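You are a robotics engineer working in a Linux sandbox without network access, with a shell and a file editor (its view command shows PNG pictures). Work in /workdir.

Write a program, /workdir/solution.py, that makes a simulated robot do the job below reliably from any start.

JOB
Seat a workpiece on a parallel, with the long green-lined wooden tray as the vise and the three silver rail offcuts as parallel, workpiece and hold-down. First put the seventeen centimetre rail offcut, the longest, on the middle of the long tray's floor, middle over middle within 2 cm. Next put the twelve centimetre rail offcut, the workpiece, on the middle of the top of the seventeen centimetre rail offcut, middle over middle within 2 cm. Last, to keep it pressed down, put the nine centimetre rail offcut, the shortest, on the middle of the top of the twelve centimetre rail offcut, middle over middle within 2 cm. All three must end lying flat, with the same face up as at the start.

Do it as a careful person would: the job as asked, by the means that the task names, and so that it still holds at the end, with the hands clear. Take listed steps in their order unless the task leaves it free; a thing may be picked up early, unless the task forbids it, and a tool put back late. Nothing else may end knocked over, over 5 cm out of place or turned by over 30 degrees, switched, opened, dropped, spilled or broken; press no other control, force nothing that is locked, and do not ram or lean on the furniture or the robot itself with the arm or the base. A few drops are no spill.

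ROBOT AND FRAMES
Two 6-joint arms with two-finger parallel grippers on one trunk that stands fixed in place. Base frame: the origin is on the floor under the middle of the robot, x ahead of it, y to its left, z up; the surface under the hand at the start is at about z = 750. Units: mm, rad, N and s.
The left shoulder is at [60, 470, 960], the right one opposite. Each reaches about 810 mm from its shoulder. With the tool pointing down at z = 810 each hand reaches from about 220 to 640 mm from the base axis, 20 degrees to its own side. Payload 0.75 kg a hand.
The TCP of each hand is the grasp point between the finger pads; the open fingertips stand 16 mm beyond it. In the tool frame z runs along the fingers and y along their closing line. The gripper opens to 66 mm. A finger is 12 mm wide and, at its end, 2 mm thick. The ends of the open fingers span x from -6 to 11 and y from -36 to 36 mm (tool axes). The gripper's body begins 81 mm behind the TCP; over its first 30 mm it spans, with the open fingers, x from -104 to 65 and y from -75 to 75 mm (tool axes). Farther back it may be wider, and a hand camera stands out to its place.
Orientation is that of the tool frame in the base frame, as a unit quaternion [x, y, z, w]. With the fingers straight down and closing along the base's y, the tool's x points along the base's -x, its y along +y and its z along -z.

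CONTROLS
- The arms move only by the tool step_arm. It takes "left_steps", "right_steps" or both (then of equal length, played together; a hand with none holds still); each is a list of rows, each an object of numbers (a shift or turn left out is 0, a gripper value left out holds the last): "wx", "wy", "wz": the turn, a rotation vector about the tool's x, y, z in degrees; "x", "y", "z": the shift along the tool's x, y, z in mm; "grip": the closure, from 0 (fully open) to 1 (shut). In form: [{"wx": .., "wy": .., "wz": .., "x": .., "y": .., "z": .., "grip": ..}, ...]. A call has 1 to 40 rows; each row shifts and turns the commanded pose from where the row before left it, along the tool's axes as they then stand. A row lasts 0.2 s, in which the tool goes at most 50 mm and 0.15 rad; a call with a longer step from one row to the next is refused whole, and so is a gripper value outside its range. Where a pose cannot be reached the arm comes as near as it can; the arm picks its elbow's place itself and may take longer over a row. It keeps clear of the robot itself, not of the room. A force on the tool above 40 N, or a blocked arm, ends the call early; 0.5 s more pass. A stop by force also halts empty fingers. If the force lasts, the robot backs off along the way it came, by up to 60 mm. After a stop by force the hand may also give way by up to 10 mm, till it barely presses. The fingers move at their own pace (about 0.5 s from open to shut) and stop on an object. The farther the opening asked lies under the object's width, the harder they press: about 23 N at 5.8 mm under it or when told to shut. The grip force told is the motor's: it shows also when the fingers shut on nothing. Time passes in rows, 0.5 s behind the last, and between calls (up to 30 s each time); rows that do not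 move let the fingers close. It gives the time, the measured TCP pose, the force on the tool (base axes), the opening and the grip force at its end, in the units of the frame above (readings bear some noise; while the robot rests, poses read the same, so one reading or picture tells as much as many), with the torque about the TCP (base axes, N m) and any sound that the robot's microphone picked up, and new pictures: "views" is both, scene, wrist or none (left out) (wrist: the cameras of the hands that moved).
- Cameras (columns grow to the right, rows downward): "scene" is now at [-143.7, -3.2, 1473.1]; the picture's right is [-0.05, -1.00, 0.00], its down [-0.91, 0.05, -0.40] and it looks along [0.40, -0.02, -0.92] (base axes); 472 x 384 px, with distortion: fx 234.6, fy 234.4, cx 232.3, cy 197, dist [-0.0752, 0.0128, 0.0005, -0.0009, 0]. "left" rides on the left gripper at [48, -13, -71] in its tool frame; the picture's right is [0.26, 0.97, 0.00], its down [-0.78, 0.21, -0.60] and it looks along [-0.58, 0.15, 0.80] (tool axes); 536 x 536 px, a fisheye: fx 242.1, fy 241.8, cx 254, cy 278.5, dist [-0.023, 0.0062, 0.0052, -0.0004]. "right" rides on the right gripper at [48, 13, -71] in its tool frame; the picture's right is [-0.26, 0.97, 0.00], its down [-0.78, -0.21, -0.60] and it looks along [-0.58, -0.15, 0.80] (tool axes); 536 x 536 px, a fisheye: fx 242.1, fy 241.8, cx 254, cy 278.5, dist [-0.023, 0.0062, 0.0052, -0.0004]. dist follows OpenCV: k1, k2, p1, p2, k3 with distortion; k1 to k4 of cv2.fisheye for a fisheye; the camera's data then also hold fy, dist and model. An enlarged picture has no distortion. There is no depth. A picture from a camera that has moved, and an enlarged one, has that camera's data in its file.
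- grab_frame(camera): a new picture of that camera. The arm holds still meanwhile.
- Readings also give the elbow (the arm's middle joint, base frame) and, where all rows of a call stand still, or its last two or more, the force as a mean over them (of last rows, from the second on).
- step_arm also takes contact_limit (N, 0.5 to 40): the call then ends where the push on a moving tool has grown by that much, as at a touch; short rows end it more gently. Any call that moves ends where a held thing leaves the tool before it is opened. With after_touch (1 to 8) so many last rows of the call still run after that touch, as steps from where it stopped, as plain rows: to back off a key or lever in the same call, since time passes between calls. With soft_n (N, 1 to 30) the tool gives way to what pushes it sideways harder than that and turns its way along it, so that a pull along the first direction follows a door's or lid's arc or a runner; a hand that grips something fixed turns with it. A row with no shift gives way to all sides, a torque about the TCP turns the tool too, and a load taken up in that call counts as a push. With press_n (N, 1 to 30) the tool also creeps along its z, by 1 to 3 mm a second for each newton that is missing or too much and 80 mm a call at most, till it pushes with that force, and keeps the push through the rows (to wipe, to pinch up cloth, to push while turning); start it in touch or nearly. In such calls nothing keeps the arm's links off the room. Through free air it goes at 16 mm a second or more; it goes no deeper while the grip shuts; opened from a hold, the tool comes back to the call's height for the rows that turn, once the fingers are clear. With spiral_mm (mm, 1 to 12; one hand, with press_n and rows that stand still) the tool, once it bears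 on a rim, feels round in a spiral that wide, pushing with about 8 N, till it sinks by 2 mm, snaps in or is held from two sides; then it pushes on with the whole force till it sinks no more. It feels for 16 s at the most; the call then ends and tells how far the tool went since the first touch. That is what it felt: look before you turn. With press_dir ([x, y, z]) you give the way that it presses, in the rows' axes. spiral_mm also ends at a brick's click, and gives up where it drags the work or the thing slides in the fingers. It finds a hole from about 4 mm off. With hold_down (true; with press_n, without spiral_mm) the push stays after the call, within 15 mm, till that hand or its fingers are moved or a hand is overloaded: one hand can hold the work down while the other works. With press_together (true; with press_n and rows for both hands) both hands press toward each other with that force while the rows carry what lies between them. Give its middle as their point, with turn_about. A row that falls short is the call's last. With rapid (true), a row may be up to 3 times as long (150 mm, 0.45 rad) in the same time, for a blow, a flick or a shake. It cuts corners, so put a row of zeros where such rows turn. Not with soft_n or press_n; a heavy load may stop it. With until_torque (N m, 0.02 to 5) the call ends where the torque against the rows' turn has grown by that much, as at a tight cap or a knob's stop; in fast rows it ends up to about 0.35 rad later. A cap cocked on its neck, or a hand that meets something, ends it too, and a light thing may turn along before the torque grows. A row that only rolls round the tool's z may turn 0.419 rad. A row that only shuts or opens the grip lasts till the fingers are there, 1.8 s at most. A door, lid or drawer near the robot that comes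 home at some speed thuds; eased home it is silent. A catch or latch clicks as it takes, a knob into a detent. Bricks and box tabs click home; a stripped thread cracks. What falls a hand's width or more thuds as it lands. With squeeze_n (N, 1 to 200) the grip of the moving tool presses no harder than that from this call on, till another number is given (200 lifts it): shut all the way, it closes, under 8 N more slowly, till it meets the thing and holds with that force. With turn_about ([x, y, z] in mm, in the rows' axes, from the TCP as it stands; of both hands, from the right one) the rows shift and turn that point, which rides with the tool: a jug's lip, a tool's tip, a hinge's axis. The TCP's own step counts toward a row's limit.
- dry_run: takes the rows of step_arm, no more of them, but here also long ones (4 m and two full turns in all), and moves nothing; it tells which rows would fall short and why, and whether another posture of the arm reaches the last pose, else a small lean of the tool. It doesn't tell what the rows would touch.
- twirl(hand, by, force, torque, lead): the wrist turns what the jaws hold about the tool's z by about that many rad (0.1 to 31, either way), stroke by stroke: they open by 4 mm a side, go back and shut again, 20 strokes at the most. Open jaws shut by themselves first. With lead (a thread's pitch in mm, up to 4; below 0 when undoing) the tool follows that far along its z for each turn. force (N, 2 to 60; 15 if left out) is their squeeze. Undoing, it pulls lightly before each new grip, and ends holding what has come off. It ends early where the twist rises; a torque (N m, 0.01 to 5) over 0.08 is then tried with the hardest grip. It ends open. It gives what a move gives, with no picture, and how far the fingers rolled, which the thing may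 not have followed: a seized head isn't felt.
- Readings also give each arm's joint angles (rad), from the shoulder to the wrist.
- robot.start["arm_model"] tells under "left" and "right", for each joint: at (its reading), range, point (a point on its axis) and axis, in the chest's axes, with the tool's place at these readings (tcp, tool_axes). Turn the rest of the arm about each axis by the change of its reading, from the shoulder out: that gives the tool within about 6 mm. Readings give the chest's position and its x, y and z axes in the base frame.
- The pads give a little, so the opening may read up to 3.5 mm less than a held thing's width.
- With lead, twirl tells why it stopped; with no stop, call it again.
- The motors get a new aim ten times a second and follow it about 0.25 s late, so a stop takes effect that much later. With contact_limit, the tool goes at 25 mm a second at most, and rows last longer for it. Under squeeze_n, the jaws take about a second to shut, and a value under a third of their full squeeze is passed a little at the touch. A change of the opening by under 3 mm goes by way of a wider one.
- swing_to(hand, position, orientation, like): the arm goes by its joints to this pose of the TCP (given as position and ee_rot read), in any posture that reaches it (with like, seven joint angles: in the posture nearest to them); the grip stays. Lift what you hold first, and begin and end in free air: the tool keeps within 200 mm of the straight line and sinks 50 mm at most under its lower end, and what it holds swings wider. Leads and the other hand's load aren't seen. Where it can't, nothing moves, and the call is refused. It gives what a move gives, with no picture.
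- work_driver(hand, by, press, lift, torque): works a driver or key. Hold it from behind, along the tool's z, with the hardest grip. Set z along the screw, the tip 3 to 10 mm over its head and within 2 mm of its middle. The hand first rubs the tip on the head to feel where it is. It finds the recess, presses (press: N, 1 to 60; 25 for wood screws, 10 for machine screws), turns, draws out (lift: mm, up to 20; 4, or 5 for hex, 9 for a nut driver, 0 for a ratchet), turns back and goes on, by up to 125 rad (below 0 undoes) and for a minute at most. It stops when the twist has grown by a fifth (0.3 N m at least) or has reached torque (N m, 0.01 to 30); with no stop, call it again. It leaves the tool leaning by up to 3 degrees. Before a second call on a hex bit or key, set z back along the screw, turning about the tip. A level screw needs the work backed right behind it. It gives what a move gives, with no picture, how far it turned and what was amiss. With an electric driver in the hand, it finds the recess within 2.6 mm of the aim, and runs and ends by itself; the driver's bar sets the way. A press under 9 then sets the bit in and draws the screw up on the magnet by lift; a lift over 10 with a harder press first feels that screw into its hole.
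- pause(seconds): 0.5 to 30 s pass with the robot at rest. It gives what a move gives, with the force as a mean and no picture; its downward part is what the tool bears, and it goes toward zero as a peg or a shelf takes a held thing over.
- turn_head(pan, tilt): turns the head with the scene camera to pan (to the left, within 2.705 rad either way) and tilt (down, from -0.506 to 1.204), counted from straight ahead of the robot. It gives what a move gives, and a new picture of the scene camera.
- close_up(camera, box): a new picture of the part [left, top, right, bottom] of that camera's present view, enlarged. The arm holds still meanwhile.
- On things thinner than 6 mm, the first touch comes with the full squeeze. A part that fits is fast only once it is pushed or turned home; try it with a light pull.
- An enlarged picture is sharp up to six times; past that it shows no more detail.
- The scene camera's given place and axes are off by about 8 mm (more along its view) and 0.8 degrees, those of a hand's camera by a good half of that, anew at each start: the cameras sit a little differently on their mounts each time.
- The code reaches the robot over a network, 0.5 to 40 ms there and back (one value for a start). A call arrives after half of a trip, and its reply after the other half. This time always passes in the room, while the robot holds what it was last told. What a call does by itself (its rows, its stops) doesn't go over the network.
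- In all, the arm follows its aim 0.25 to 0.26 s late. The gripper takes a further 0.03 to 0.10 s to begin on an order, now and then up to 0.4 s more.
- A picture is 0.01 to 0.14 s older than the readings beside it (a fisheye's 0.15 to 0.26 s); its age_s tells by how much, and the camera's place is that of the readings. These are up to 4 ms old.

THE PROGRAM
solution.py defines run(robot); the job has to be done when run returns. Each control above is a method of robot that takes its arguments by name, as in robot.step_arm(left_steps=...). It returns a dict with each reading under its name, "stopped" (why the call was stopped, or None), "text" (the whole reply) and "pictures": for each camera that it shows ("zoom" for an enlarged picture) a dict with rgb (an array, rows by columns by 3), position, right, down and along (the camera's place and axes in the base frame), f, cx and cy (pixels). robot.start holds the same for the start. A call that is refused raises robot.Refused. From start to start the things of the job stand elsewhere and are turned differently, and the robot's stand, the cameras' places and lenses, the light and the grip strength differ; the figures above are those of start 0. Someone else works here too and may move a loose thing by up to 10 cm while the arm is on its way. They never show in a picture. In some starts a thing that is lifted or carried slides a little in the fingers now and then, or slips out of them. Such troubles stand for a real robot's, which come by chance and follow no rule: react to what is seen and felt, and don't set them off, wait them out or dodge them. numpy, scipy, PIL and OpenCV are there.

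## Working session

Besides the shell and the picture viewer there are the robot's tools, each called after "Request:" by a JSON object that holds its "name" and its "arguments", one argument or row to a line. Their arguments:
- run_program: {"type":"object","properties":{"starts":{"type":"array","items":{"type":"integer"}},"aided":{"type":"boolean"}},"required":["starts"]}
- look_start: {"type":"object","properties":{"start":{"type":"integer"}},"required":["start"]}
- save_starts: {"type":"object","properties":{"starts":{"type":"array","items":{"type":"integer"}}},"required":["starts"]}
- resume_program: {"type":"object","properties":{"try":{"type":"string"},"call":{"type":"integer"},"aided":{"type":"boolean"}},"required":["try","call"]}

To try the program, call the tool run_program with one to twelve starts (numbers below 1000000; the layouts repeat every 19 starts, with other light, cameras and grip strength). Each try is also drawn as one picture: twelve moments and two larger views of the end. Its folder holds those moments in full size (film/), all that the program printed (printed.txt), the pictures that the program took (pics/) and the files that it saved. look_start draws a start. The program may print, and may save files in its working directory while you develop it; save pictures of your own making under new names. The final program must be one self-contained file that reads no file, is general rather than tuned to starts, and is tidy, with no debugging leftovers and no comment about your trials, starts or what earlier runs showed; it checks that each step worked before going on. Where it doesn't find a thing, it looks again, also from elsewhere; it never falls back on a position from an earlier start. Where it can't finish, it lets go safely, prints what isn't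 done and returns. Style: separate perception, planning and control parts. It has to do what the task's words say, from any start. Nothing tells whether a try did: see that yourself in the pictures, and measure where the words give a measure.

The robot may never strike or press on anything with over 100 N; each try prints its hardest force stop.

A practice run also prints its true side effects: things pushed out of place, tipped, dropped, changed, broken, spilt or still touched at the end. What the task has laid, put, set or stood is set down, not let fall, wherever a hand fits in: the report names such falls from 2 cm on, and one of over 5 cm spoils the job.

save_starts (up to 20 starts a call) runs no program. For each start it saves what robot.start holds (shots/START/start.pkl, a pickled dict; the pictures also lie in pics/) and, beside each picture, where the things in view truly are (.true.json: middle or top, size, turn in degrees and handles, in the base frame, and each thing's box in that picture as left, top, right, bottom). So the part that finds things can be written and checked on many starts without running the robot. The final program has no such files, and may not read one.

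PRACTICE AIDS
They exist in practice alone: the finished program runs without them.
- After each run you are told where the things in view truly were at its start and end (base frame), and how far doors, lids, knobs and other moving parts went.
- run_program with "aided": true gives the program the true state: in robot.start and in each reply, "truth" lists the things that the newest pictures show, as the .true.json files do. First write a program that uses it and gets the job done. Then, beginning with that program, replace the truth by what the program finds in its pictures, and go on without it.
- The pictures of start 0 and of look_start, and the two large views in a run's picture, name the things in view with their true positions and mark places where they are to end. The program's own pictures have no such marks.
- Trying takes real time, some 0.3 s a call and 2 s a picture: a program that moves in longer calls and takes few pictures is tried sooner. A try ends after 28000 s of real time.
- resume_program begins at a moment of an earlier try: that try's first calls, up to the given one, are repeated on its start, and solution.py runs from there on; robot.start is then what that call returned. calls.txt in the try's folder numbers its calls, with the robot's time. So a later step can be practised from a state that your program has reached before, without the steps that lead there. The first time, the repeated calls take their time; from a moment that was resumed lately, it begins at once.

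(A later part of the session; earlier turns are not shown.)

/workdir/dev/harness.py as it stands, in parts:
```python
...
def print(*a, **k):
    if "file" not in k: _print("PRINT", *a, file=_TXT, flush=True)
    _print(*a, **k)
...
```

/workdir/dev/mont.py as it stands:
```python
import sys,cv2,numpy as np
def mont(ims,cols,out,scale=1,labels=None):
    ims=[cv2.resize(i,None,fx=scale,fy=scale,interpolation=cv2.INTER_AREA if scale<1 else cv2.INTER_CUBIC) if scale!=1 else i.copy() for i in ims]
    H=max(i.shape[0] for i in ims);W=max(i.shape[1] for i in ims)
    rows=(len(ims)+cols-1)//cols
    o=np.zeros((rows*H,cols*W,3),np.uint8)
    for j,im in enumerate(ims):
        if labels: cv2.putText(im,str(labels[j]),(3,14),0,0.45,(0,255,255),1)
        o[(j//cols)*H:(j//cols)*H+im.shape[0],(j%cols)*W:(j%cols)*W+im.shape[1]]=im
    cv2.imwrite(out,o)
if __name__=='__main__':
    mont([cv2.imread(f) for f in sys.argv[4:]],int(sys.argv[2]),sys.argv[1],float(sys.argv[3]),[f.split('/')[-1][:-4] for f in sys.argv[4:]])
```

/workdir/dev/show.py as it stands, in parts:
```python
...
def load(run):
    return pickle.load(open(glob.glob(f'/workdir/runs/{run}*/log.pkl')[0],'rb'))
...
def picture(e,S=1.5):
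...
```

View /workdir/dev/a.png

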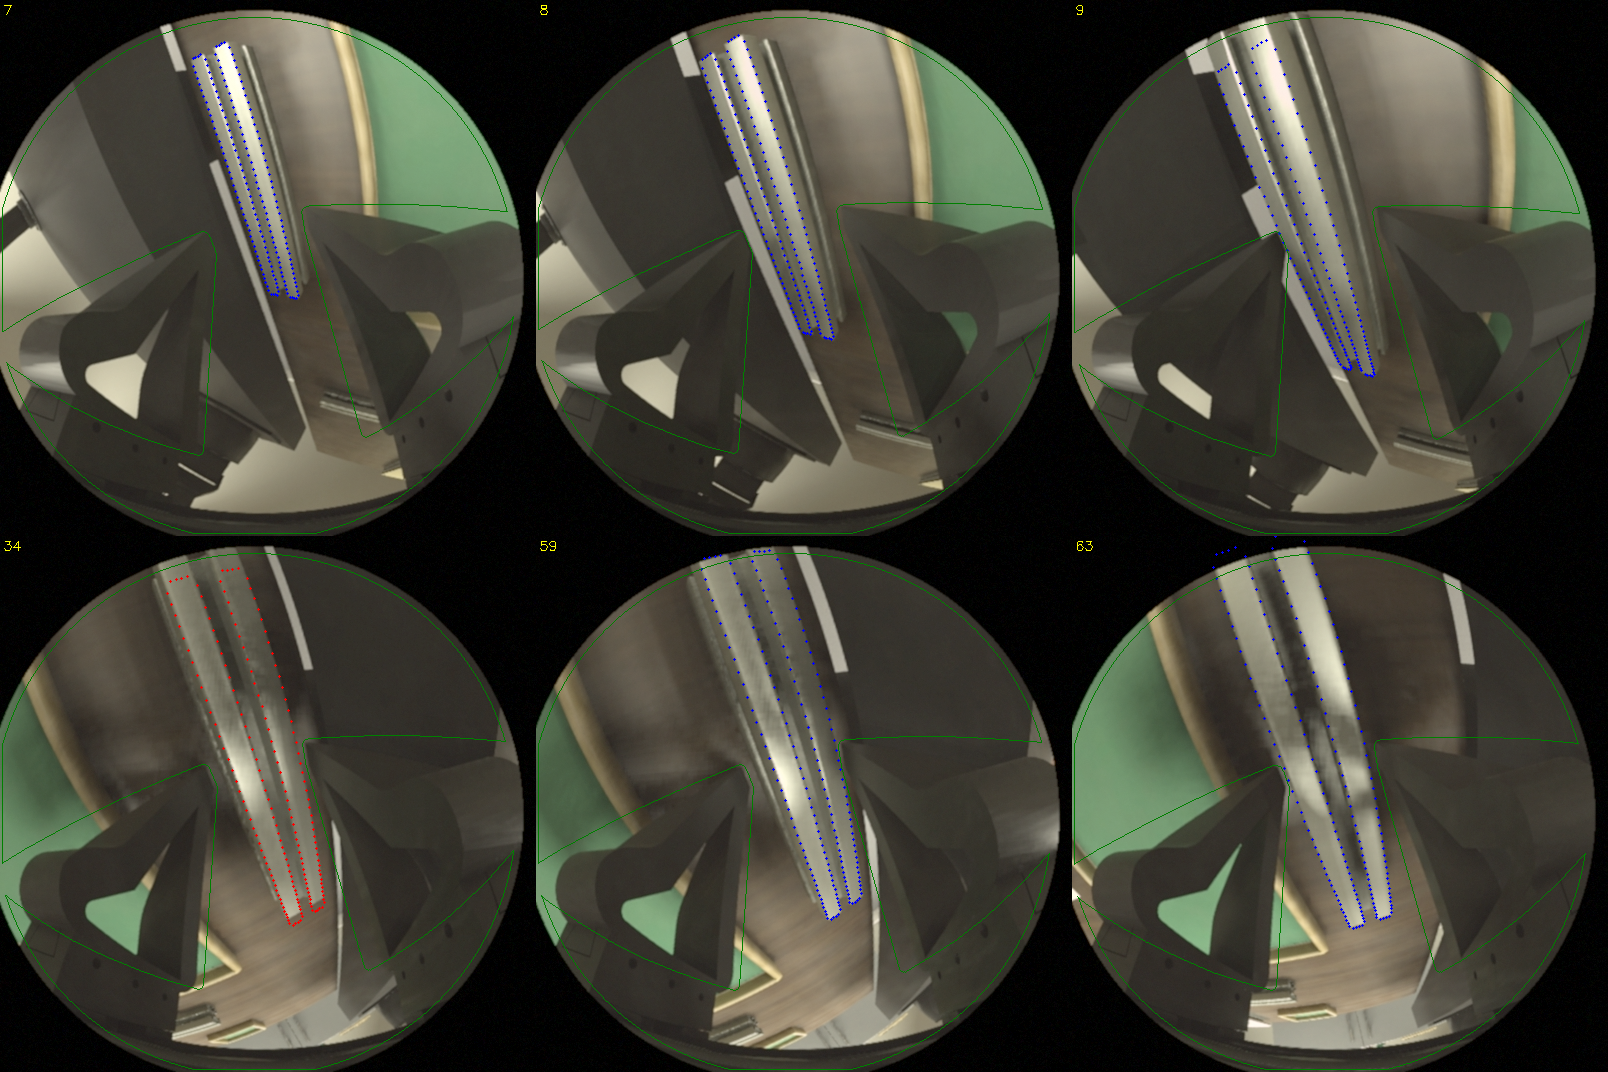

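```bash
cd /workdir && for s in 0 2 18 9; do echo "== $s"; grep -v '^   dry' runs/012_start$s/trace.txt | grep -B4 -A3 PRINT | cut -c1-175; done
```

```text
== 0
   c50 t73 r at [ 288.  -263.5  881.9] err [0.1 0.3 0.9] dq [-4  1 -5  7  7 -9] fr [-27  21  -8   6] w53.9 el2.17 F6 
   c51 t75 r at [ 287.7 -264.5  826.3] err [-0.3 -0.7  0.3] dq [-2 -3  2  1  0 -2] fr [-26  21  -8   6] w53.9 el2.24 F7 
  #16 trackL 120 None d None si0.00/1.0 sl0.00/1.0 fr0.00/1.0 ba0.00/1.0 true [349.0, -296.0, 763.0] -89.0
  #16 find [120] 120 [ 349.8 -300.2  759.3] h178.0 p-1.9 true [349.0, -296.0, 763.0] -89.0
PRINT Setback: the rail is no longer under the hand.
   c53 t78 r at [ 287.9 -264.6  925.9] err [ 0.4 -0.   0.9] dq [ 0 -2 -2 -2  2 -1] fr [-26  21  -8   6] w53.9 el2.10 F9 feel
   c55 r jaws 40.0 -> 39.7 at [ 301.  -400.1 1016.9]
  #18 tray [360.5 -58.7 749.2] h94.0 p-0.0 si1.00/1.00 en1.00/1.00 true [373.0, -53.0, 758.0] 3.0
--
  #38 tray [374.  -53.4 755. ] h92.6 p0.0 tilt [0.6 0.7] rise -1.4 si1.00/0.92 en0.85/0.97 true [373.0, -53.0, 758.0] 3.0
  #38 trackS 90 [375.5 -50.  817.5] h92.8 p-0.1 d [ 0.5 -0.8 -0. ] si1.00/1.0 sl1.00/1.0 fr1.00/1.0 ba1.00/1.0 true [374.0, -50.0, 818.0] 3.0
   c123 t195 l at [373.4 -25.6 927.5] err [-0.8 -1.1  2.5] dq [  2  -8   7   0 -10  -1] fr [-27  21  -7   7] w53.4 el0.99 F11 feel
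   c125 l jaws 40.0 -> 39.7 at [ 300.9  402.1 1022. ]
PRINT Done: the three rails are stacked in the middle of the tray.
== 2
   c54 r jaws 0 -> 24.8 at [ 403.2 -243.9  770.4]
   c55 t87 r at [ 401.5 -244.3  785.9] err [-1.7 -0.4 -4.5] dq [ 0 10  2  2 -3 -4] fr [-24  18  -4   3] w24.8 el1.59 F10 feel
   c56 t88 r at [ 401.2 -244.7  818.9] err [-2.  -0.8 -4. ] dq [ 0 10  1  2  2 -5] fr [-28  20  -5   3] w24.8 el1.58 F10 
  #17 trackH 120 None d None si0.47/0.5 sl0.79/1.0 fr1.00/0.8 ba1.00/1.0 true [401.0, -245.0, 811.0] -90.0 TILT1
PRINT Setback: the rail does not sit in the fingers as it should.
   c59 t92 r at [ 401.9 -244.5  822.5] err [ 0.2 -0.1 -0.4] dq [ 0  0  1 -1 -3  0] fr [-28  20  -5   3] w24.8 el1.57 F9 feel
   c60 t93 r at [ 403.8 -243.7  822.6] err [ 0.6  0.2 -0.4] dq [ 1  2 -2 -2 -1  4] fr [-28  20  -5   3] w24.8 el1.57 F10 
   c61 t95 r at [ 403.4 -243.4  792.9] err [0.2 0.5 0.4] dq [ 2 -2  1 -1 -3  2] fr [-27  21  -5   3] w24.8 el1.59 F5 
--
  #51 tray [490.1 -24.4 755. ] h89.3 p0.0 tilt [1.5 0.9] rise 2.1 si1.00/0.93 en0.75/0.89 true [491.0, -25.0, 758.0] -2.0
  #51 trackS 90 [486.2 -34.6 817.5] h88.4 p0.1 d [-4.3  3.7  0. ] si1.00/1.0 sl1.00/1.0 fr0.75/1.0 ba1.00/1.0 true [488.0, -35.0, 818.0] 178.0
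   c176 t286 r at [482.1 -80.9 925.7] err [ 0.1 -1.5  0.7] dq [-2 -1 -1 -1  6  2] fr [-23  18 -10   7] w53.5 el1.13 F21 feel
   c178 r jaws 40.0 -> 39.5 at [ 298.7 -399.  1027.5]
PRINT Done: the three rails are stacked in the middle of the tray.
== 18
   c11 t17 r at [426.9 -28.3 935. ] err [ 1.  -1.2  1.1] dq [-3 -3  2  2  0 -2] fr [-25  21  -5   7] w40.0 el0.99 F20 
  #5 find [170] 170 [405.1 -22.8 759.4] h87.9 p-1.3 true [405.0, -33.0, 763.0] 0.0
   c13 r jaws 40.0 -> 40.0 at [ 307.1 -396.7 1020.4]
  #7 tray [545.9  50.9 757.2] h89.4 p0.0 si1.00/1.00 en1.00/1.00 true [530.0, 50.0, 758.0] 0.0
PRINT Setback: the right arm has no way to move the rail.
   c18 t25 l at [509.1  78.4 935. ] err [-0.8  0.3  2.9] dq [ 0 -6  2  3  3 -4] fr [-25  22  -7   8] w40.0 el1.05 F21 
  #10 fingers None
  #10 tray None si0.96/1.00 en0.00/1.00 true [530.0, 50.0, 758.0] 0.0
--
   c96 t148 l at [419.2  -1.5 873.6] err [ 1.1 -0.1  2.1] dq [ 0 -4  0 -3 -3 11] fr [-24  20  -9   7] w40.0 el1.16 F25 
   c97 t150 l at [419.3 -25.3 822.8] err [ 1.7 -0.7  1. ] dq [ -3   6 -15   2  11  -6] fr [-26  19  -5   5] w40.0 el1.07 F20 
  #33 trackL 120 None d None si0.02/1.0 sl0.00/1.0 fr0.00/1.0 ba0.00/1.0 true [393.0, 44.0, 763.0] 0.0
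  #33 find [120] 
PRINT Setback: the rail is no longer under the hand.
   c99 t154 l at [420.   23.3 925.8] err [-0.7  0.5  0.8] dq [ 0 -5  6  1 -2 -7] fr [-26  19  -5   5] w40.0 el1.19 F20 feel
   c100 l jaws 40.0 -> 40.0 at [ 302.5  393.3 1023.3]
  #35 tray [545.1  51.  758.1] h89.4 p-0.0 si1.00/1.00 en1.00/1.00 true [530.0, 50.0, 758.0] 0.0
--
  #57 tray [524.1  47.6 755. ] h89.2 p0.0 tilt [-1.   1.7] rise 1.6 si1.00/1.00 en0.80/1.00 true [530.0, 50.0, 758.0] 0.0
  #57 trackS 90 [526.1  56.4 817.8] h89.4 p-0.1 d [ 3.1 -0.3  0.3] si1.00/1.0 sl1.00/1.0 fr1.00/1.0 ba1.00/1.0 true [532.0, 58.0, 818.0] 0.0
   c174 t274 l at [525.8 106.2 930.8] err [-0.5  0.8  5.8] dq [-1 -6 -8 -1 14  2] fr [-23  22 -15   9] w54.4 el0.88 F8 feel
   c176 l jaws 40.0 -> 40.4 at [ 301.6  394.6 1024.5]
PRINT Done: the three rails are stacked in the middle of the tray.
== 9
  #31 trackL 90 [319.3 146.3 768.5] h-179.5 p0.7 d [-0.5 -0.3 -1.2] si0.97/0.9 sl0.93/1.0 fr1.00/1.0 ba1.00/1.0 true [321.0, 144.0, 763.0] -90.0
   c109 l jaws 0 -> 24.4 at [318.1 144.7 777.8]
   c110 t167 l at [315.9 145.5 794.5] err [-2.1  0.7 -3.3] dq [ 2  5  5  1 -5 -1] fr [-30  19  -3   8] w24.4 el1.54 F16 feel
   STOPPED step_arm stopped in row 6 (left hand): the held thing left the tool; the commanded pose is now the measured one
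PRINT Setback: the left arm was stopped (stopped in row 6 (left hand): the held thing left the tool; the commanded pose is now the measured one).
   c113 t172 l at [355.2 145.  933.5] err [ 1.2 -0.3  8.5] dq [ -5 -16  -4   8   5  -4] fr [-30  19  -3   8] w0.1 el1.26 F8 feel
   c115 l jaws 40.0 -> 40.0 at [ 301.4  400.7 1027.2]
   c116 t180 r at [451.3 -35.1 929.5] err [-0.6  0.1 -4.4] dq [-2  6  3  8 -2 -3] fr [-34  23  -6   7] w39.4 el0.82 F25 
--
  #46 tray [447.7 -43.  755. ] h89.3 p0.0 tilt [-0.4 -1.2] rise 9.6 si1.00/0.97 en0.85/0.92 true [444.0, -42.0, 758.0] -1.0
  #46 trackS 90 [449.9 -37.4 817.5] h89.5 p0.0 d [ 0.7 -1.  -0. ] si0.83/1.0 sl1.00/1.0 fr1.00/1.0 ba0.38/1.0 true [446.0, -37.0, 818.0] 0.0
   c156 t251 l at [453.3   4.1 929.6] err [0.6 0.4 4.6] dq [-2 -8  1  3  0 -5] fr [-27  22  -7   6] w53.6 el0.91 F26 feel
   c158 l jaws 40.0 -> 39.7 at [ 302.4  401.  1025.3]
PRINT Done: the three rails are stacked in the middle of the tray.
```

```bash
cd /workdir && grep -v '^   [cd]' runs/012_start18/trace.txt | cut -c1-165
```

```text
  #1 tray [545.8  50.9 757.3] h89.4 p0.0 si1.00/1.00 en1.00/1.00 true [530.0, 50.0, 758.0] 0.0
  #1 find [170, 120, 90] 170 [422.  -31.9 762.6] h89.5 p0.0 true [405.0, -33.0, 763.0] 0.0; 120 [ 536.3 -218.5  773.5] h-0.4 p-0.1 true [531.0, -223.0, 763.0] -90.0
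  #2 find [90] 
  #3 find [90] 90 [413.4 313.1 778.4] h-0.2 p-0.1 true [405.0, 319.0, 763.0] -90.0
  #4 fingers [-4.   1.7  4.9]
  #4 tray [529.4  61.1 755. ] h88.0 p0.0 tilt [-0.   1.9] rise 0.7 si1.00/1.00 en1.00/1.00 true [530.0, 50.0, 758.0] 0.0
  #5 find [170] 170 [405.1 -22.8 759.4] h87.9 p-1.3 true [405.0, -33.0, 763.0] 0.0
  #7 tray [545.9  50.9 757.2] h89.4 p0.0 si1.00/1.00 en1.00/1.00 true [530.0, 50.0, 758.0] 0.0
PRINT Setback: the right arm has no way to move the rail.
  #10 fingers None
  #10 tray None si0.96/1.00 en0.00/1.00 true [530.0, 50.0, 758.0] 0.0
  #10 tray [523.7  42.4 755. ] h89.1 p0.0 tilt [-0.6  2.1] rise 0.5 si1.00/1.00 en1.00/1.00 true [530.0, 50.0, 758.0] 0.0
  #11 fingers [ 0.2 -4.4  1.4]
  #11 find [170] 170 [398.  -41.1 762.1] h88.9 p-0.9 true [405.0, -33.0, 763.0] 0.0
PLAN 170 left pitch 25 lean 0 [398.  -41.1 762.5] h-91.1 p0.0 -> [523.7  42.4 767.5] h-90.9 p0.0
  #12 trackL 170 [398.6 -35.5 761.1] h-91.1 p0.4 d [-5.6  0.5 -1.4] si1.00/1.0 sl1.00/1.0 fr1.00/1.0 ba1.00/1.0 true [405.0, -33.0, 763.0] 0.0
  #13 trackL 170 [399.  -35.7 760.9] h-91.2 p0.5 d [ 0.2  0.4 -0.2] si1.00/1.0 sl0.99/1.0 fr1.00/1.0 ba1.00/1.0 true [405.0, -33.0, 763.0] 0.0
  #14 trackL 170 [399.4 -37.4 760.9] h-91.0 p0.3 d [1.7 0.5 0. ] si1.00/0.9 sl1.00/1.0 fr1.00/1.0 ba0.00/0.0 true [405.0, -33.0, 763.0] 0.0
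  #15 trackH 170 [397.3 -39.6 799.7] h-91.3 p-0.5 d [ 3.8 -0.8  0.1] si0.82/0.6 sl0.97/1.0 fr1.00/1.0 ba0.00/0.0 true [403.0, -32.0, 802.0] 0.0
     held [ 1.5  0.6 11.8] h-0.4 p-25.2
  #16 trackH 170 [523.2 128.2 803.2] h-91.4 p-0.1 d [-0.2 -0.1 -0.2] si0.92/0.6 sl0.99/1.0 fr1.00/1.0 ba0.00/0.0 true [528.0, 135.0, 806.0] -1.0 TILT1
     held [ 1.8  0.5 11.9] h-0.3 p-25.2
  #16 tray [523.8  51.3 755. ] h89.0 p0.0 tilt [-1.1  1.3] rise 1.9 si1.00/0.40 en1.00/0.20 true [530.0, 50.0, 758.0] 0.0
  #17 trackH 170 [522.8  49.6 777.2] h-91.1 p-0.3 d [ 1.6  0.1 -0. ] si0.92/0.6 sl1.00/1.0 fr1.00/1.0 ba0.00/0.0 true [528.0, 59.0, 778.0] 0.0 TILT1
     held [ 0.4  0.6 12.6] h-0.4 p-25.4
  #17 tray [525.3  49.7 755. ] h89.1 p0.0 tilt [-0.8  1.3] rise 1.7 si1.00/0.44 en1.00/0.03 true [530.0, 50.0, 758.0] 0.0
  #18 trackH 170 [525.3  51.  777.9] h-90.8 p-0.5 d [ 0.5  0.  -0.1] si0.90/0.6 sl1.00/1.0 fr1.00/1.0 ba0.00/0.0 true [530.0, 61.0, 780.0] 0.0 TILT1
     held [-0.   0.6 12.9] h-0.3 p-25.5
  #18 tray [525.5  50.1 755. ] h89.2 p0.0 tilt [-0.7  1.3] rise 1.6 si1.00/0.44 en1.00/0.03 true [530.0, 50.0, 758.0] 0.0
  #19 tray [525.  48. 755.] h89.2 p0.0 tilt [-1.1  1.4] rise 1.8 si1.00/0.85 en0.92/0.75 true [530.0, 50.0, 758.0] 0.0
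  #19 trackS 170 [525.   57.5 767.6] h88.8 p-0.1 d [9.5 0.1 0.1] si1.00/1.0 sl1.00/1.0 fr1.00/1.0 ba1.00/1.0 true [530.0, 60.0, 768.0] 0.0
  #20 tray [527.9  59.8 755. ] h88.0 p0.0 tilt [-0.3  2.4] rise 1.9 si1.00/1.00 en0.91/1.00 true [530.0, 50.0, 758.0] 0.0
  #21 find [120] 120 [ 532.2 -219.   760.2] h-2.1 p-1.3 true [531.0, -223.0, 763.0] -90.0
  #23 tray [545.1  51.  758.1] h89.4 p-0.0 si1.00/1.00 en1.00/1.00 true [530.0, 50.0, 758.0] 0.0
PLAN 120 right pitch 0 lean 0 [ 532.2 -219.   762.5] h-2.1 p0.0 -> [419.9 -26.5 762.5] h88.0 p0.0
  #26 trackL 120 [ 534.2 -219.8  759.1] h-1.8 p-1.2 d [ 2.  -0.8 -3.4] si1.00/1.0 sl1.00/1.0 fr1.00/1.0 ba1.00/1.0 true [531.0, -223.0, 763.0] -90.0
  #27 trackL 120 [ 534.7 -219.5  758. ] h-1.6 p-0.3 d [ 0.5  0.4 -1.2] si1.00/1.0 sl1.00/1.0 fr1.00/1.0 ba1.00/1.0 true [531.0, -223.0, 763.0] -90.0
  #28 trackL 120 [ 535.1 -218.7  757.9] h-1.4 p-0.0 d [ 0.4  0.8 -0. ] si1.00/1.0 sl0.98/1.0 fr1.00/1.0 ba1.00/1.0 true [531.0, -223.0, 763.0] -90.0
  #29 trackH 120 [ 534.5 -218.9  812.1] h-1.7 p-0.4 d [ 0.4  0.2 -0.3] si1.00/0.6 sl0.97/1.0 fr1.00/0.8 ba1.00/1.0 true [530.0, -223.0, 817.0] -90.0 TILT1
     held [3.4 0.2 9.3] h-0.2 p0.0
  #30 trackH 120 [419.  -28.1 807.8] h87.6 p0.9 d [-0.7 -0.8 -5.6] si0.94/0.6 sl0.97/1.0 fr1.00/1.0 ba1.00/1.0 true [422.0, -37.0, 814.0] -1.0 TILT1
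     held [ 4.1 -0.6 15. ] h0.3 p1.2
  #30 tray [527.1  53.5 755. ] h88.2 p0.0 tilt [-0.3  2.8] rise 6.7 si0.97/0.43 en1.00/0.59 true [530.0, 50.0, 758.0] 0.0
  #31 tray None si0.98/1.00 en0.00/1.00 true [530.0, 50.0, 758.0] 0.0
  #31 tray [523.8  43.2 755. ] h89.0 p0.0 tilt [-0.5  2. ] rise 0.5 si1.00/1.00 en1.00/1.00 true [530.0, 50.0, 758.0] 0.0
  #32 find [120] 120 [417.1 -47.7 762.7] h88.8 p-0.4 true [424.0, -40.0, 763.0] 0.0
PLAN 120 left pitch 25 lean 0 [417.1 -47.7 762.7] h-91.2 p0.0 -> [523.8  52.7 792.5] h-91.3 p0.0
  #33 trackL 120 None d None si0.02/1.0 sl0.00/1.0 fr0.00/1.0 ba0.00/1.0 true [393.0, 44.0, 763.0] 0.0
  #33 find [120] 
PRINT Setback: the rail is no longer under the hand.
  #35 tray [545.1  51.  758.1] h89.4 p-0.0 si1.00/1.00 en1.00/1.00 true [530.0, 50.0, 758.0] 0.0
  #35 find [120, 90] 120 [410.2  45.6 763. ] h89.2 p0.0 true [393.0, 44.0, 763.0] 0.0
  #36 find [90] 
  #37 find [90] 90 [413.4 313.3 778.3] h-0.1 p-0.1 true [405.0, 319.0, 763.0] -90.0
  #38 tray None si0.00/1.00 en0.89/1.00 true [530.0, 50.0, 758.0] 0.0
  #38 tray [525.6  44.  755. ] h89.0 p0.0 tilt [-0.4  1.6] rise 0.5 si1.00/0.99 en1.00/1.00 true [530.0, 50.0, 758.0] 0.0
  #39 find [120] 120 [388.4  38.  761.9] h88.8 p-0.2 true [393.0, 44.0, 763.0] 0.0
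PLAN 120 left pitch 25 lean 0 [388.4  38.  762.5] h-91.2 p0.0 -> [525.6  53.5 792.5] h-91.3 p0.0
  #40 trackL 120 [387.   43.2 761.2] h-91.5 p-0.1 d [-5.2 -1.5 -1.3] si1.00/1.0 sl1.00/1.0 fr1.00/1.0 ba1.00/1.0 true [393.0, 44.0, 763.0] 0.0
  #41 trackL 120 [386.7  43.  760.9] h-91.6 p0.2 d [ 0.2 -0.3 -0.3] si1.00/1.0 sl1.00/1.0 fr1.00/1.0 ba1.00/1.0 true [393.0, 44.0, 763.0] 0.0
  #42 trackL 120 [387.4  42.7 761. ] h-91.5 p0.1 d [0.3 0.7 0.1] si1.00/0.9 sl1.00/1.0 fr1.00/1.0 ba1.00/1.0 true [393.0, 44.0, 763.0] 0.0
  #43 trackH 120 [387.   42.5 813.4] h-91.9 p-0.2 d [0.7 1.1 0.4] si0.96/0.5 sl0.98/1.0 fr1.00/1.0 ba1.00/1.0 true [393.0, 44.0, 815.0] -1.0
     held [5.2 0.2 9. ] h-0.0 p-25.2
  #44 trackH 120 [527.  139.8 811.4] h-91.7 p0.7 d [ 0.2  0.4 -3.9] si0.90/0.5 sl0.98/1.0 fr1.00/1.0 ba1.00/1.0 true [532.0, 141.0, 814.0] -1.0 TILT1
     held [ 6.7  0.6 12.6] h0.4 p-24.1
  #44 tray [523.9  50.9 755. ] h89.1 p0.0 tilt [-1.2  1.4] rise 1.8 si1.00/0.42 en1.00/0.20 true [530.0, 50.0, 758.0] 0.0
  #45 trackH 120 [523.7  61.2 802.6] h-91.8 p-0.3 d [-0.3 -0.4  0. ] si0.90/0.5 sl0.98/1.0 fr1.00/1.0 ba1.00/1.0 true [529.0, 64.0, 803.0] -1.0 TILT1
     held [ 6.9  0.2 12.5] h0.3 p-24.3
  #45 tray [525.   44.6 755. ] h89.1 p0.0 tilt [-0.9  1.4] rise 1.6 si1.00/0.58 en0.00/0.00 true [530.0, 50.0, 758.0] 0.0
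  #46 trackH 120 [524.6  55.1 803.6] h-91.3 p-0.1 d [ 0.1  0.2 -0.1] si0.93/0.5 sl0.98/1.0 fr1.00/1.0 ba1.00/1.0 true [529.0, 57.0, 805.0] 0.0 TILT1
     held [ 6.9  0.4 12.6] h0.4 p-24.2
  #46 tray [525.2  44.6 755. ] h89.2 p0.0 tilt [-0.8  1.4] rise 1.8 si1.00/0.59 en0.00/0.00 true [530.0, 50.0, 758.0] 0.0
  #46 stub 170 missing False d [-0.  -0.2 -0.1] si1.00/0.1 sl1.00/0.1 fr0.00/0.0 ba0.00/0.0 len 17
  #47 tray [524.4  47.5 755. ] h89.2 p0.0 tilt [-1.   1.6] rise 1.5 si1.00/0.90 en0.83/0.73 true [530.0, 50.0, 758.0] 0.0
  #47 trackS 120 [526.2  53.2 792.7] h89.0 p-0.0 d [-3.7 -1.8  0.2] si0.97/1.0 sl1.00/1.0 fr1.00/1.0 ba1.00/1.0 true [532.0, 55.0, 793.0] 0.0
  #48 find [90] 90 [402.8 313.  763.3] h-1.5 p-1.6 true [405.0, 319.0, 763.0] -90.0
PLAN 90 left pitch 25 lean 0 [402.8 313.  763.3] h178.5 p0.0 -> [526.2  53.2 817.5] h-91.0 p0.0
  #49 trackL 90 None d None si0.45/1.0 sl0.52/1.0 fr0.50/1.0 ba0.50/1.0 true [405.0, 319.0, 763.0] -90.0
  #49 find [90] 90 [405.3 323.9 760.7] h-1.7 p-0.3 true [405.0, 319.0, 763.0] -90.0
  #50 trackL 90 [404.5 324.1 760.4] h178.3 p0.5 d [ 0.8 -0.3 -0.2] si0.90/1.0 sl1.00/1.0 fr1.00/1.0 ba1.00/1.0 true [405.0, 319.0, 763.0] -90.0
  #51 trackL 90 [404.8 324.  760.8] h178.4 p0.3 d [-0.3  0.2  0.4] si0.95/1.0 sl1.00/1.0 fr1.00/1.0 ba1.00/1.0 true [405.0, 319.0, 763.0] -90.0
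  #52 trackL 90 [404.8 323.8 760.8] h178.3 p0.3 d [ 0.1  0.1 -0.1] si0.81/1.0 sl1.00/1.0 fr1.00/1.0 ba1.00/1.0 true [405.0, 319.0, 763.0] -90.0
  #53 trackH 90 [402.9 323.4 837.9] h178.0 p1.4 d [ 1.8  0.5 -0.5] si0.69/0.4 sl0.88/1.0 fr1.00/0.9 ba1.00/1.0 true [404.0, 319.0, 840.0] -90.0
     held [ 2.8 -0.3  7.9] h0.5 p-23.7
  #54 trackH 90 [527.6 140.2 842.2] h-91.1 p-1.3 d [-1.8  0.5  1.1] si0.93/0.4 sl0.98/1.0 fr1.00/1.0 ba1.00/1.0 true [532.0, 141.0, 843.0] 0.0 TILT2
     held [3.9 0.2 6.2] h0.2 p-24.9
  #54 tray [523.8  51.1 755. ] h89.2 p0.0 tilt [-0.8  1.6] rise 1.7 si1.00/0.32 en1.00/0.50 true [530.0, 50.0, 758.0] 0.0
  #55 trackH 90 [523.7  54.6 827.2] h-90.9 p0.2 d [ 0.9 -0.2 -0.4] si1.00/0.4 sl1.00/1.0 fr1.00/1.0 ba1.00/1.0 true [529.0, 57.0, 828.0] 0.0 TILT1
     held [ 3.2 -0.   6.9] h0.1 p-24.5
  #55 tray [525.  51. 755.] h89.2 p0.0 tilt [-0.8  1.6] rise 1.6 si1.00/0.56 en0.00/0.00 true [530.0, 50.0, 758.0] 0.0
  #56 trackH 90 [526.2  57.3 828. ] h-90.9 p-0.2 d [0.  0.4 0.4] si1.00/0.3 sl1.00/1.0 fr1.00/1.0 ba1.00/1.0 true [531.0, 59.0, 829.0] 0.0 TILT1
     held [3.1 0.4 6.6] h0.1 p-24.6
  #56 tray [525.   51.1 755. ] h89.2 p0.0 tilt [-0.8  1.6] rise 1.5 si1.00/0.54 en0.00/0.00 true [530.0, 50.0, 758.0] 0.0
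  #56 stub 120 missing False d [ 1.9 -0.1 -0. ] si1.00/0.1 sl1.00/0.1 fr0.00/0.0 ba0.75/1.0 len 14
  #57 tray [524.1  47.6 755. ] h89.2 p0.0 tilt [-1.   1.7] rise 1.6 si1.00/1.00 en0.80/1.00 true [530.0, 50.0, 758.0] 0.0
  #57 trackS 90 [526.1  56.4 817.8] h89.4 p-0.1 d [ 3.1 -0.3  0.3] si1.00/1.0 sl1.00/1.0 fr1.00/1.0 ba1.00/1.0 true [532.0, 58.0, 818.0] 0.0
PRINT Done: the three rails are stacked in the middle of the tray.
```

```bash
cd /workdir && cat > dev/v5.py <<'E'
from show import *
import sys
S=float(sys.argv[1]); box=list(map(int,sys.argv[2].split(',')))
ims=[];lab=[]
for a in sys.argv[3:]:
    run,n=a.split(':');L=load(run)
    for k in n.split(','):
        im=picture(L[int(k)],S);ims.append(im[int(box[1]*S):int(box[3]*S),int(box[0]*S):int(box[2]*S)]);lab.append(run[-2:]+':'+k)
mont(ims,min(len(ims),max(1,int(1800/ims[0].shape[1]))),'/workdir/dev/a.png',1,lab)
E
cd dev && python v5.py 2.2 130,0,390,440 012_start18:14,15 012_start2:17,22 012_start16:77,78; grep -c TILT9 ../runs/012_start*/trace.txt
```

```text
../runs/012_start0/trace.txt:0
../runs/012_start16/trace.txt:0
../runs/012_start18/trace.txt:0
../runs/012_start2/trace.txt:0
../runs/012_start9/trace.txt:0
```

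View /workdir/dev/a.png

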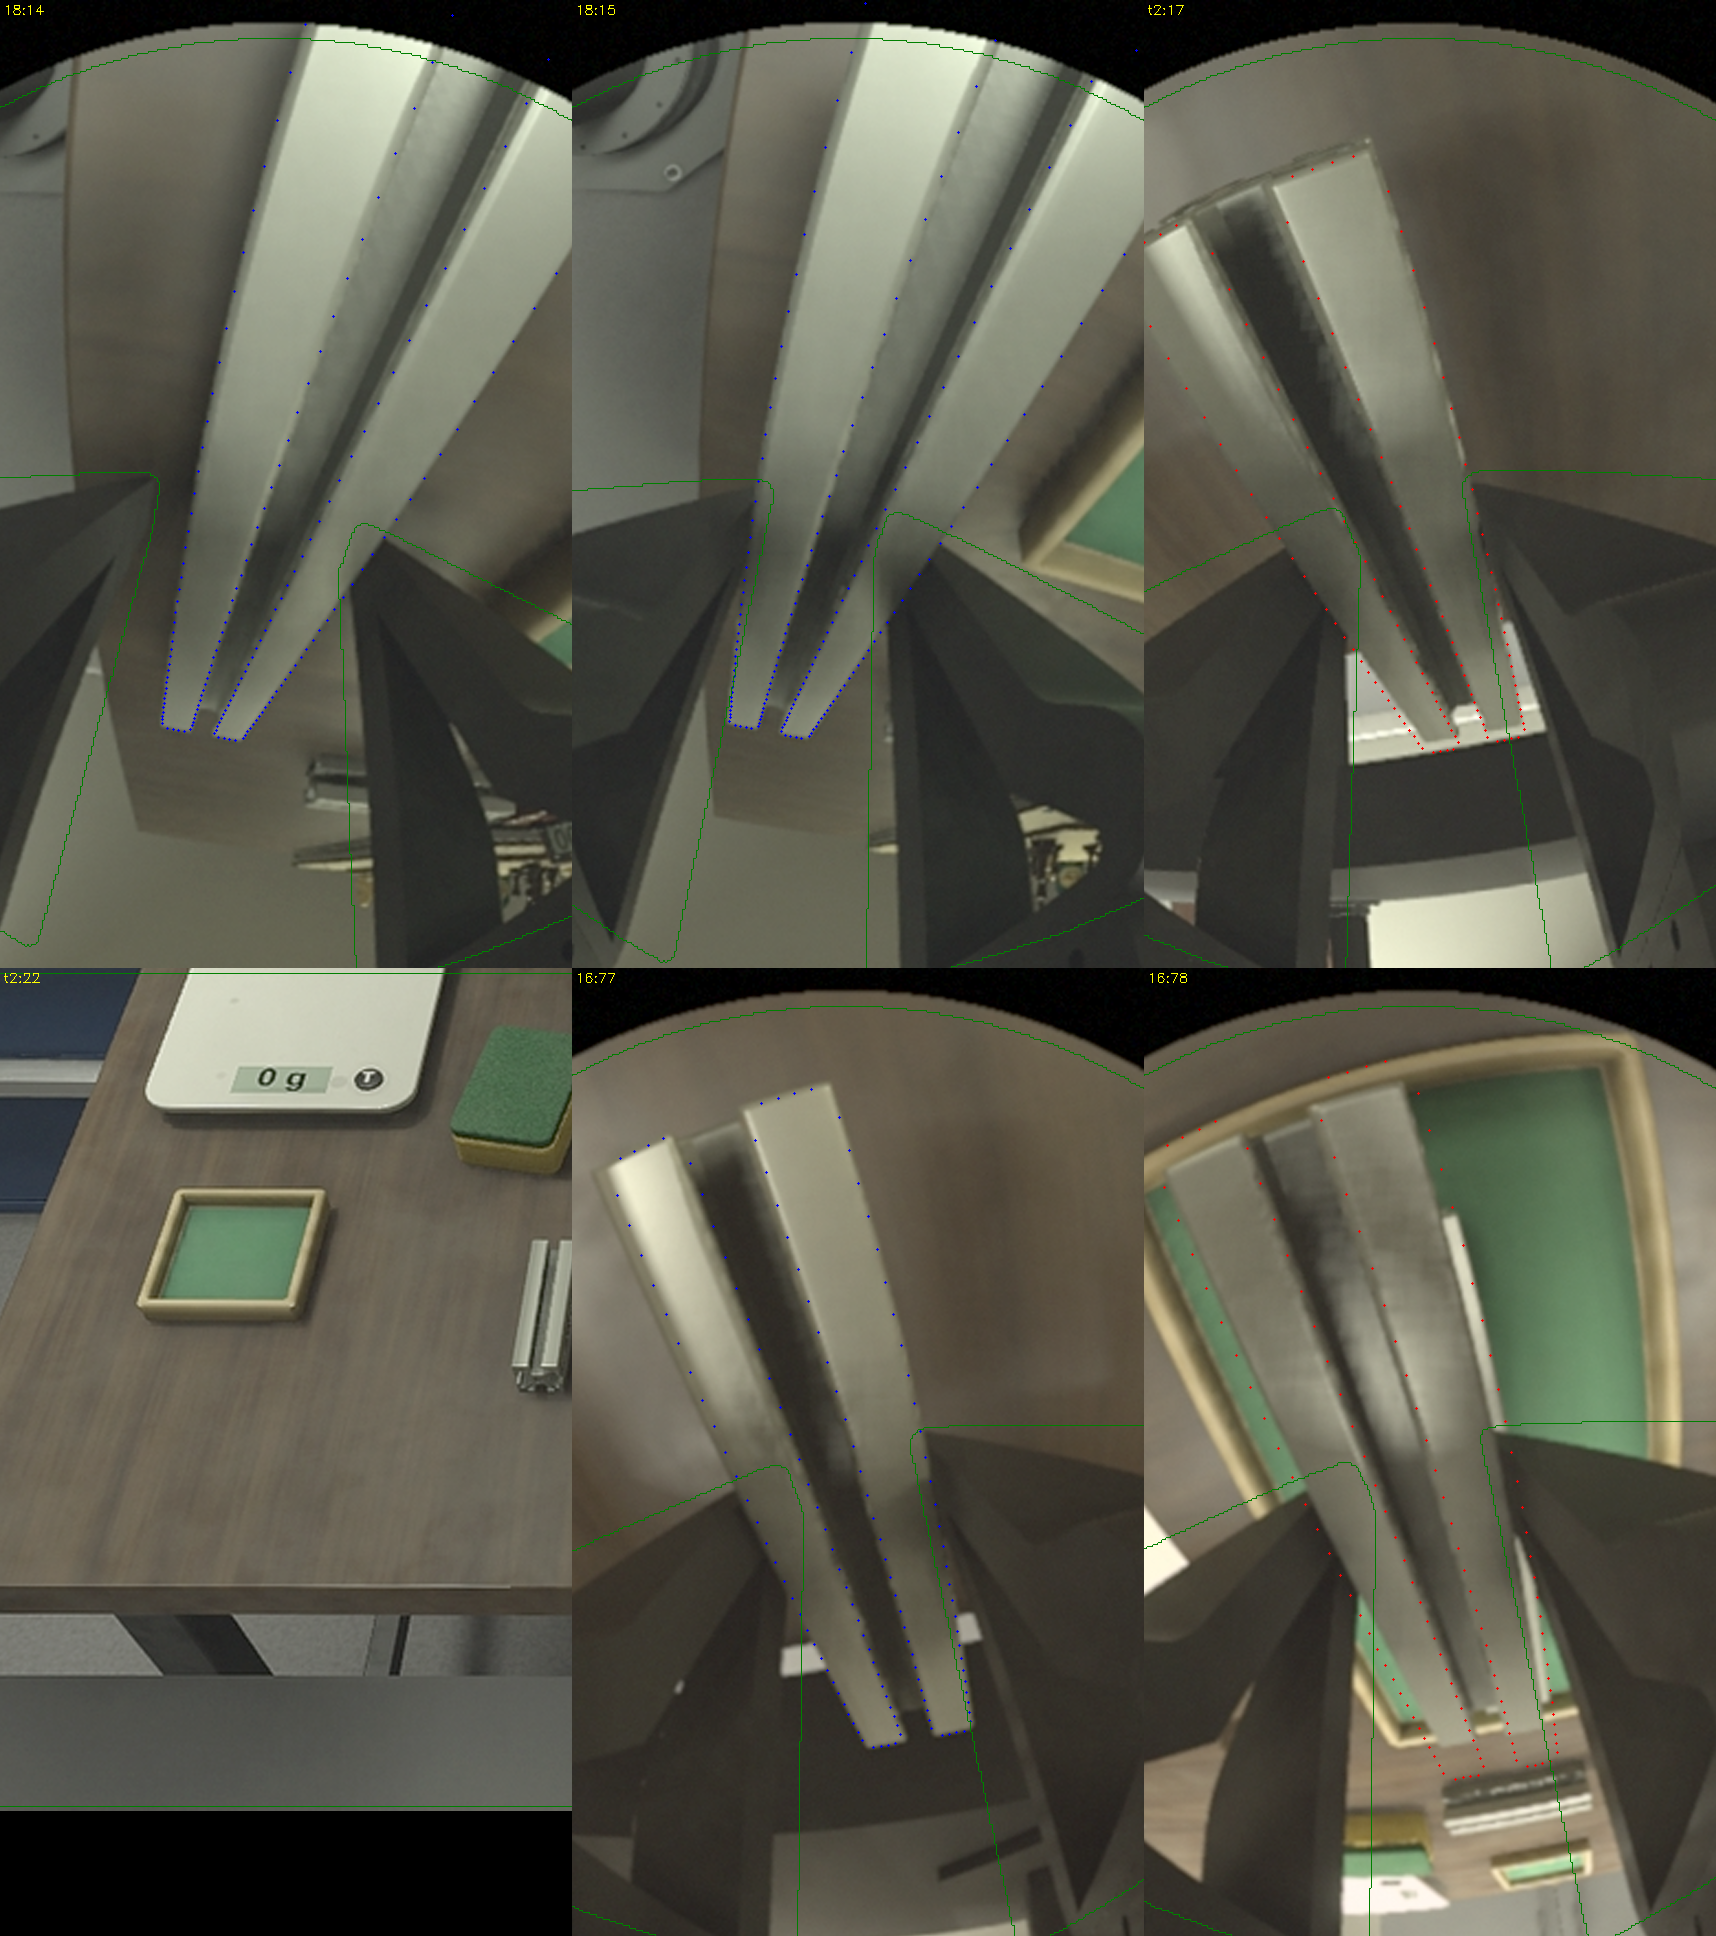

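```bash
cd /workdir && grep -h 'trackH' runs/0{07,08,09,10,11,12}*/trace.txt | sed -E 's/.*trackH ([0-9]+).* d (\[[^]]*\]|None).* (fr[^ ]*) (ba[^ ]*).*/\1 \2 \4/' | python -c "
import sys,re,numpy as np
rows=[]
for l in sys.stdin:
    if 'None' in l: print('fail',l.strip());continue
    v=list(map(float,re.findall(r'-?\d+\.?\d*',l)));rows.append(v)
r=np.array(rows);print(len(r))
for x in r:
    if abs(x[1])>1.9 or abs(x[3])>2.4: print(x)
"; ls -la runs/0{07,08,09,10,11,12}*/log.pkl | wc -l
```

```text
fail 120 None ba1.00/1.0
fail 120 None ba1.00/1.0
124
[170.    3.9  -0.5  -1.3   0.    0. ]
[170.   -4.3   0.7  -1.1   0.    0. ]
[170.   -5.3  -0.2  -0.4   0.    0. ]
[170.    2.1  -0.4  -0.3   0.    0. ]
[170.    2.2  -0.9  -3.9   0.    0.5]
[170.   -5.1   0.5   2.1   0.    0. ]
[170.    2.5  -0.5  -2.4   0.    0.9]
[ 1.7e+02 -2.5e+00 -1.0e-01  1.6e+00  0.0e+00  0.0e+00]
[170.    5.2  -1.6  -0.6   0.    0. ]
[120.    4.5   2.5  -1.2   0.    1. ]
[ 1.2e+02 -4.5e+00 -1.0e-01  1.2e+00  1.0e+00  1.0e+00]
[90.   -0.4   0.6  -3.4   0.88  1.  ]
[170.   -4.3   0.2   1.8   0.    0. ]
[ 1.7e+02  2.8e+00 -1.0e-01 -6.0e-01  0.0e+00  1.0e+00]
[170.   -3.8   0.8   0.4   1.    0.5]
[90.  -0.2 -0.7 -4.7  1.   1. ]
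[170.    6.6  -0.3  -1.5   0.    0. ]
[170.   -3.   -0.    0.8   0.    0. ]
[170.    5.4  -0.6  -1.9   0.    0.6]
[170.   -4.1   0.5   1.8   0.    0. ]
[ 1.7e+02  3.9e+00 -1.0e-01 -1.3e+00  0.0e+00  0.0e+00]
[170.   -1.4   0.5  -2.7   0.    0. ]
[ 1.7e+02  3.8e+00 -8.0e-01  1.0e-01  0.0e+00  0.0e+00]
[120.   -0.7  -0.8  -5.6   1.    1. ]
[120.    0.2   0.4  -3.9   1.    1. ]
[170.    2.5  -0.2  -0.8   0.    0. ]
[120.    -2.1   -0.6   -1.7    0.88   1.  ]
[90.   2.3 -0.5 -2.   1.   1. ]
[170.    0.4  -0.3  -3.6   0.    0. ]
[ 1.7e+02  2.0e+00 -1.0e-01 -1.0e+00  0.0e+00  0.0e+00]
[170.   -6.9   0.5   2.1   0.    0. ]
[90.   3.2  0.5 -2.2  1.   1. ]
12grep: runs/010*/trace.txt: No such file or directory
ls: cannot access 'runs/010*/log.pkl': No such file or directory
```

```bash
cd /workdir && grep -v '^   dry' runs/012_start2/trace.txt | tail -34 | cut -c1-175; grep -v '^   [cd]' runs/012_start9/trace.txt | sed -n 5,16p | cut -c1-165
```

```text
  #45 trackL 90 [382.7  69.5 759.7] h89.5 p0.4 d [-3.1 -0.1 -2.8] si0.98/1.0 sl1.00/1.0 fr1.00/1.0 ba1.00/1.0 true [387.0, 68.0, 763.0] 179.0
   c153 t251 r at [384.1  58.4 795. ] err [1.5 0.5 0.7] dq [ -2   4 -11   1   7  -7] fr [-24  19  -8   5] w39.9 el1.05 F21 
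   c154 t252 r at [382.9  59.2 795. ] err [0.3 1.3 0.7] dq [  1   4 -10  -2   5   5] fr [-25  19  -5   6] w39.9 el1.06 F17 
  #46 trackL 90 [382.8  69.6 759.1] h89.7 p0.6 d [ 0.  -0.2 -0.6] si1.00/1.0 sl1.00/1.0 fr1.00/1.0 ba1.00/1.0 true [387.0, 68.0, 763.0] 179.0
   c156 t255 r at [382.6  70.5 769.3] err [-0.2  0.8  1. ] dq [ 1 -1  0 -1 -1 -1] fr [-25  19  -5   6] w39.9 el0.98 F22 
  #47 trackL 90 [383.3  70.3 758.8] h89.8 p1.0 d [ 0.7 -0.4 -0.3] si1.00/0.9 sl1.00/1.0 fr1.00/1.0 ba1.00/1.0 true [387.0, 68.0, 763.0] 179.0
   c158 r jaws 0 -> 24.7 at [383.   71.6 769.3]
   c159 t259 r at [384.2  72.5 789. ] err [ 1.2  0.9 -0.3] dq [  0   1   1   0 -10   0] fr [-25  19  -5   6] w24.7 el0.98 F18 feel
   c160 t261 r at [383.   70.8 850.3] err [ 0.  -0.8  0.3] dq [  0  -8  15  -2 -13  -1] fr [-22  18  -8   7] w24.7 el0.95 F9 
  #48 trackH 90 [383.8  70.7 839.5] h89.8 p1.3 d [ 1.1 -0.3 -0.7] si0.61/0.4 sl0.97/1.0 fr0.33/0.8 ba1.00/1.0 true [387.0, 68.0, 844.0] 179.0
     held [ 5.  -0.5 10.1] h-0.3 p-24.0
   c162 t266 r at [ 483.6 -113.2  851.3] err [ 0.5 -0.7  0.5] dq [-1  0 -3 -4  5  3] fr [-23  18  -7   7] w24.7 el1.36 F19 
  #49 trackH 90 [ 483.8 -115.2  841.9] h88.1 p-1.4 d [-1.7  0.5  1.8] si0.83/0.4 sl0.93/1.0 fr1.00/0.9 ba1.00/1.0 true [487.0, -115.0, 845.0] 178.0 TILT1
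     held [ 5.8 -0.1  7.8] h0.7 p-25.2
  #49 tray [484.3 -27.3 755. ] h89.3 p0.0 tilt [1.1 2.9] rise 2.7 si1.00/0.29 en1.00/0.50 true [491.0, -25.0, 758.0] -2.0
   c164 t270 r at [482.7 -30.7 847.4] err [-1.3  0.6 -1.6] dq [ 3 -1  6  0 -7 -1] fr [-22  18  -9   7] w24.7 el1.05 F23 
   c165 t271 r at [484.2 -32.  836.5] err [ 0.2 -0.7 -1.5] dq [-1  2  0  0  0 -4] fr [-23  18 -10   7] w24.7 el1.05 F5 
  #50 trackH 90 [484.9 -31.7 824.7] h89.9 p1.4 d [ 2.3 -0.5 -2. ] si0.72/0.4 sl1.00/1.0 fr1.00/0.8 ba1.00/1.0 true [488.0, -34.0, 827.0] 179.0 TILT1
     held [ 4.6 -0.6 10.6] h-0.1 p-23.7
  #50 tray [485.8 -27.2 755. ] h89.3 p0.0 tilt [1.3 2.9] rise 3.3 si1.00/0.49 en0.00/0.00 true [491.0, -25.0, 758.0] -2.0
  #50 stub 120 missing False d [ 3.4 -2.8 -0.2] si0.67/0.1 sl1.00/0.1 fr0.00/0.0 ba1.00/1.0 len 12
   c167 t274 r at [484.9 -33.5 832.6] err [-0.1 -0.3 -0.4] dq [ 0 -1  4  1 -3 -8] fr [-23  18 -10   7] w24.7 el1.04 F22 feel
   c168 t275 r at [484.2 -34.2 830.6] err [-0.8 -1.  -0.4] dq [ 0  0 -1 -2  7 -3] fr [-23  18 -10   7] w24.7 el1.04 F21 feel
   c169 t276 r at [484.5 -33.8 829.2] err [-0.5 -0.6  0.2] dq [ 0  0 -1 -3  5  4] fr [-23  18 -10   7] w24.7 el1.04 F6 feel
   c170 t278 r at [484.6 -32.4 828.7] err [-0.3  0.8  1.7] dq [ 1 -4  3  4 -3  4] fr [-23  18 -10   7] w24.7 el1.04 F8 feel
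   c171 t279 r at [484.5 -32.3 828.5] err [-0.4  0.9  3.5] dq [ 1 -6  1  3  1  6] fr [-23  18 -10   7] w24.7 el1.04 F6 feel
   c172 r jaws 54.0 -> 53.5 at [484.6 -33.5 824.4]
   c173 t282 r at [484.4 -46.8 854.3] err [ 0.2 -0.3 -0.1] dq [-2  0  1  5  0 -1] fr [-23  18 -10   7] w53.5 el1.08 F24 feel
   c174 t284 r at [483.5 -65.2 894.3] err [-0.5 -0.9  0. ] dq [-1 -4  7  1 -3 -2] fr [-23  18 -10   7] w53.5 el1.12 F19 feel
  #51 tray [490.1 -24.4 755. ] h89.3 p0.0 tilt [1.5 0.9] rise 2.1 si1.00/0.93 en0.75/0.89 true [491.0, -25.0, 758.0] -2.0
  #51 trackS 90 [486.2 -34.6 817.5] h88.4 p0.1 d [-4.3  3.7  0. ] si1.00/1.0 sl1.00/1.0 fr0.75/1.0 ba1.00/1.0 true [488.0, -35.0, 818.0] 178.0
   c176 t286 r at [482.1 -80.9 925.7] err [ 0.1 -1.5  0.7] dq [-2 -1 -1 -1  6  2] fr [-23  18 -10   7] w53.5 el1.13 F21 feel
   c178 r jaws 40.0 -> 39.5 at [ 298.7 -399.  1027.5]
PRINT Done: the three rails are stacked in the middle of the tray.
  #4 fingers [2.2 6.5 6.1]
  #4 tray [437.2 -37.9 755. ] h88.0 p0.0 tilt [-2.4 -1.6] rise 5.3 si1.00/1.00 en1.00/0.88 true [444.0, -42.0, 758.0] -1.0
  #5 find [170] 170 [215.7 -76.5 764.1] h87.9 p-0.2 true [229.0, -77.0, 763.0] 0.0
PLAN 170 right pitch 5 lean 10 [215.7 -76.5 764.1] h87.9 p0.0 -> [224.7 -76.9 764.1] h87.9 p0.0
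  #6 trackL 170 [221.6 -76.4 764.8] h86.4 p0.6 d [ 0.3 -5.9  0.7] si0.77/1.0 sl1.00/1.0 fr1.00/1.0 ba1.00/1.0 true [229.0, -77.0, 763.0] 0.0
  #7 trackL 170 [221.9 -76.3 764.9] h86.3 p0.7 d [ 0.2 -0.3  0.1] si0.67/1.0 sl1.00/1.0 fr0.88/1.0 ba1.00/1.0 true [229.0, -77.0, 763.0] 0.0
  #8 trackL 170 [222.1 -69.1 763.3] h86.3 p-0.9 d [ 7.2  0.3 -1.6] si0.63/1.0 sl0.95/1.0 fr1.00/1.0 ba0.00/1.0 true [229.0, -77.0, 763.0] 0.0
  #9 find [170] 170 [225.4 -75.8 763.6] h87.6 p-2.7 true [238.0, -77.0, 763.0] 0.0
PLAN 170 right pitch 5 lean 0 [225.4 -75.8 763.6] h87.6 p0.0 -> [437.2 -37.9 767.5] h88.0 p0.0
  #10 trackL 170 [230.7 -78.6 762.8] h86.4 p0.3 d [-2.5 -5.4 -0.8] si0.98/1.0 sl1.00/1.0 fr1.00/1.0 ba1.00/1.0 true [238.0, -77.0, 763.0] 0.0
  #11 trackL 170 [231.3 -77.6 763.7] h86.2 p-0.2 d [ 1.  -0.6  0.9] si0.95/1.0 sl1.00/1.0 fr1.00/1.0 ba1.00/1.0 true [238.0, -77.0, 763.0] 0.0
  #12 trackL 170 [231.4 -77.2 764. ] h86.1 p-0.5 d [ 0.5 -0.   0.3] si0.99/1.0 sl0.99/1.0 fr1.00/1.0 ba0.00/0.0 true [238.0, -77.0, 763.0] 0.0
```

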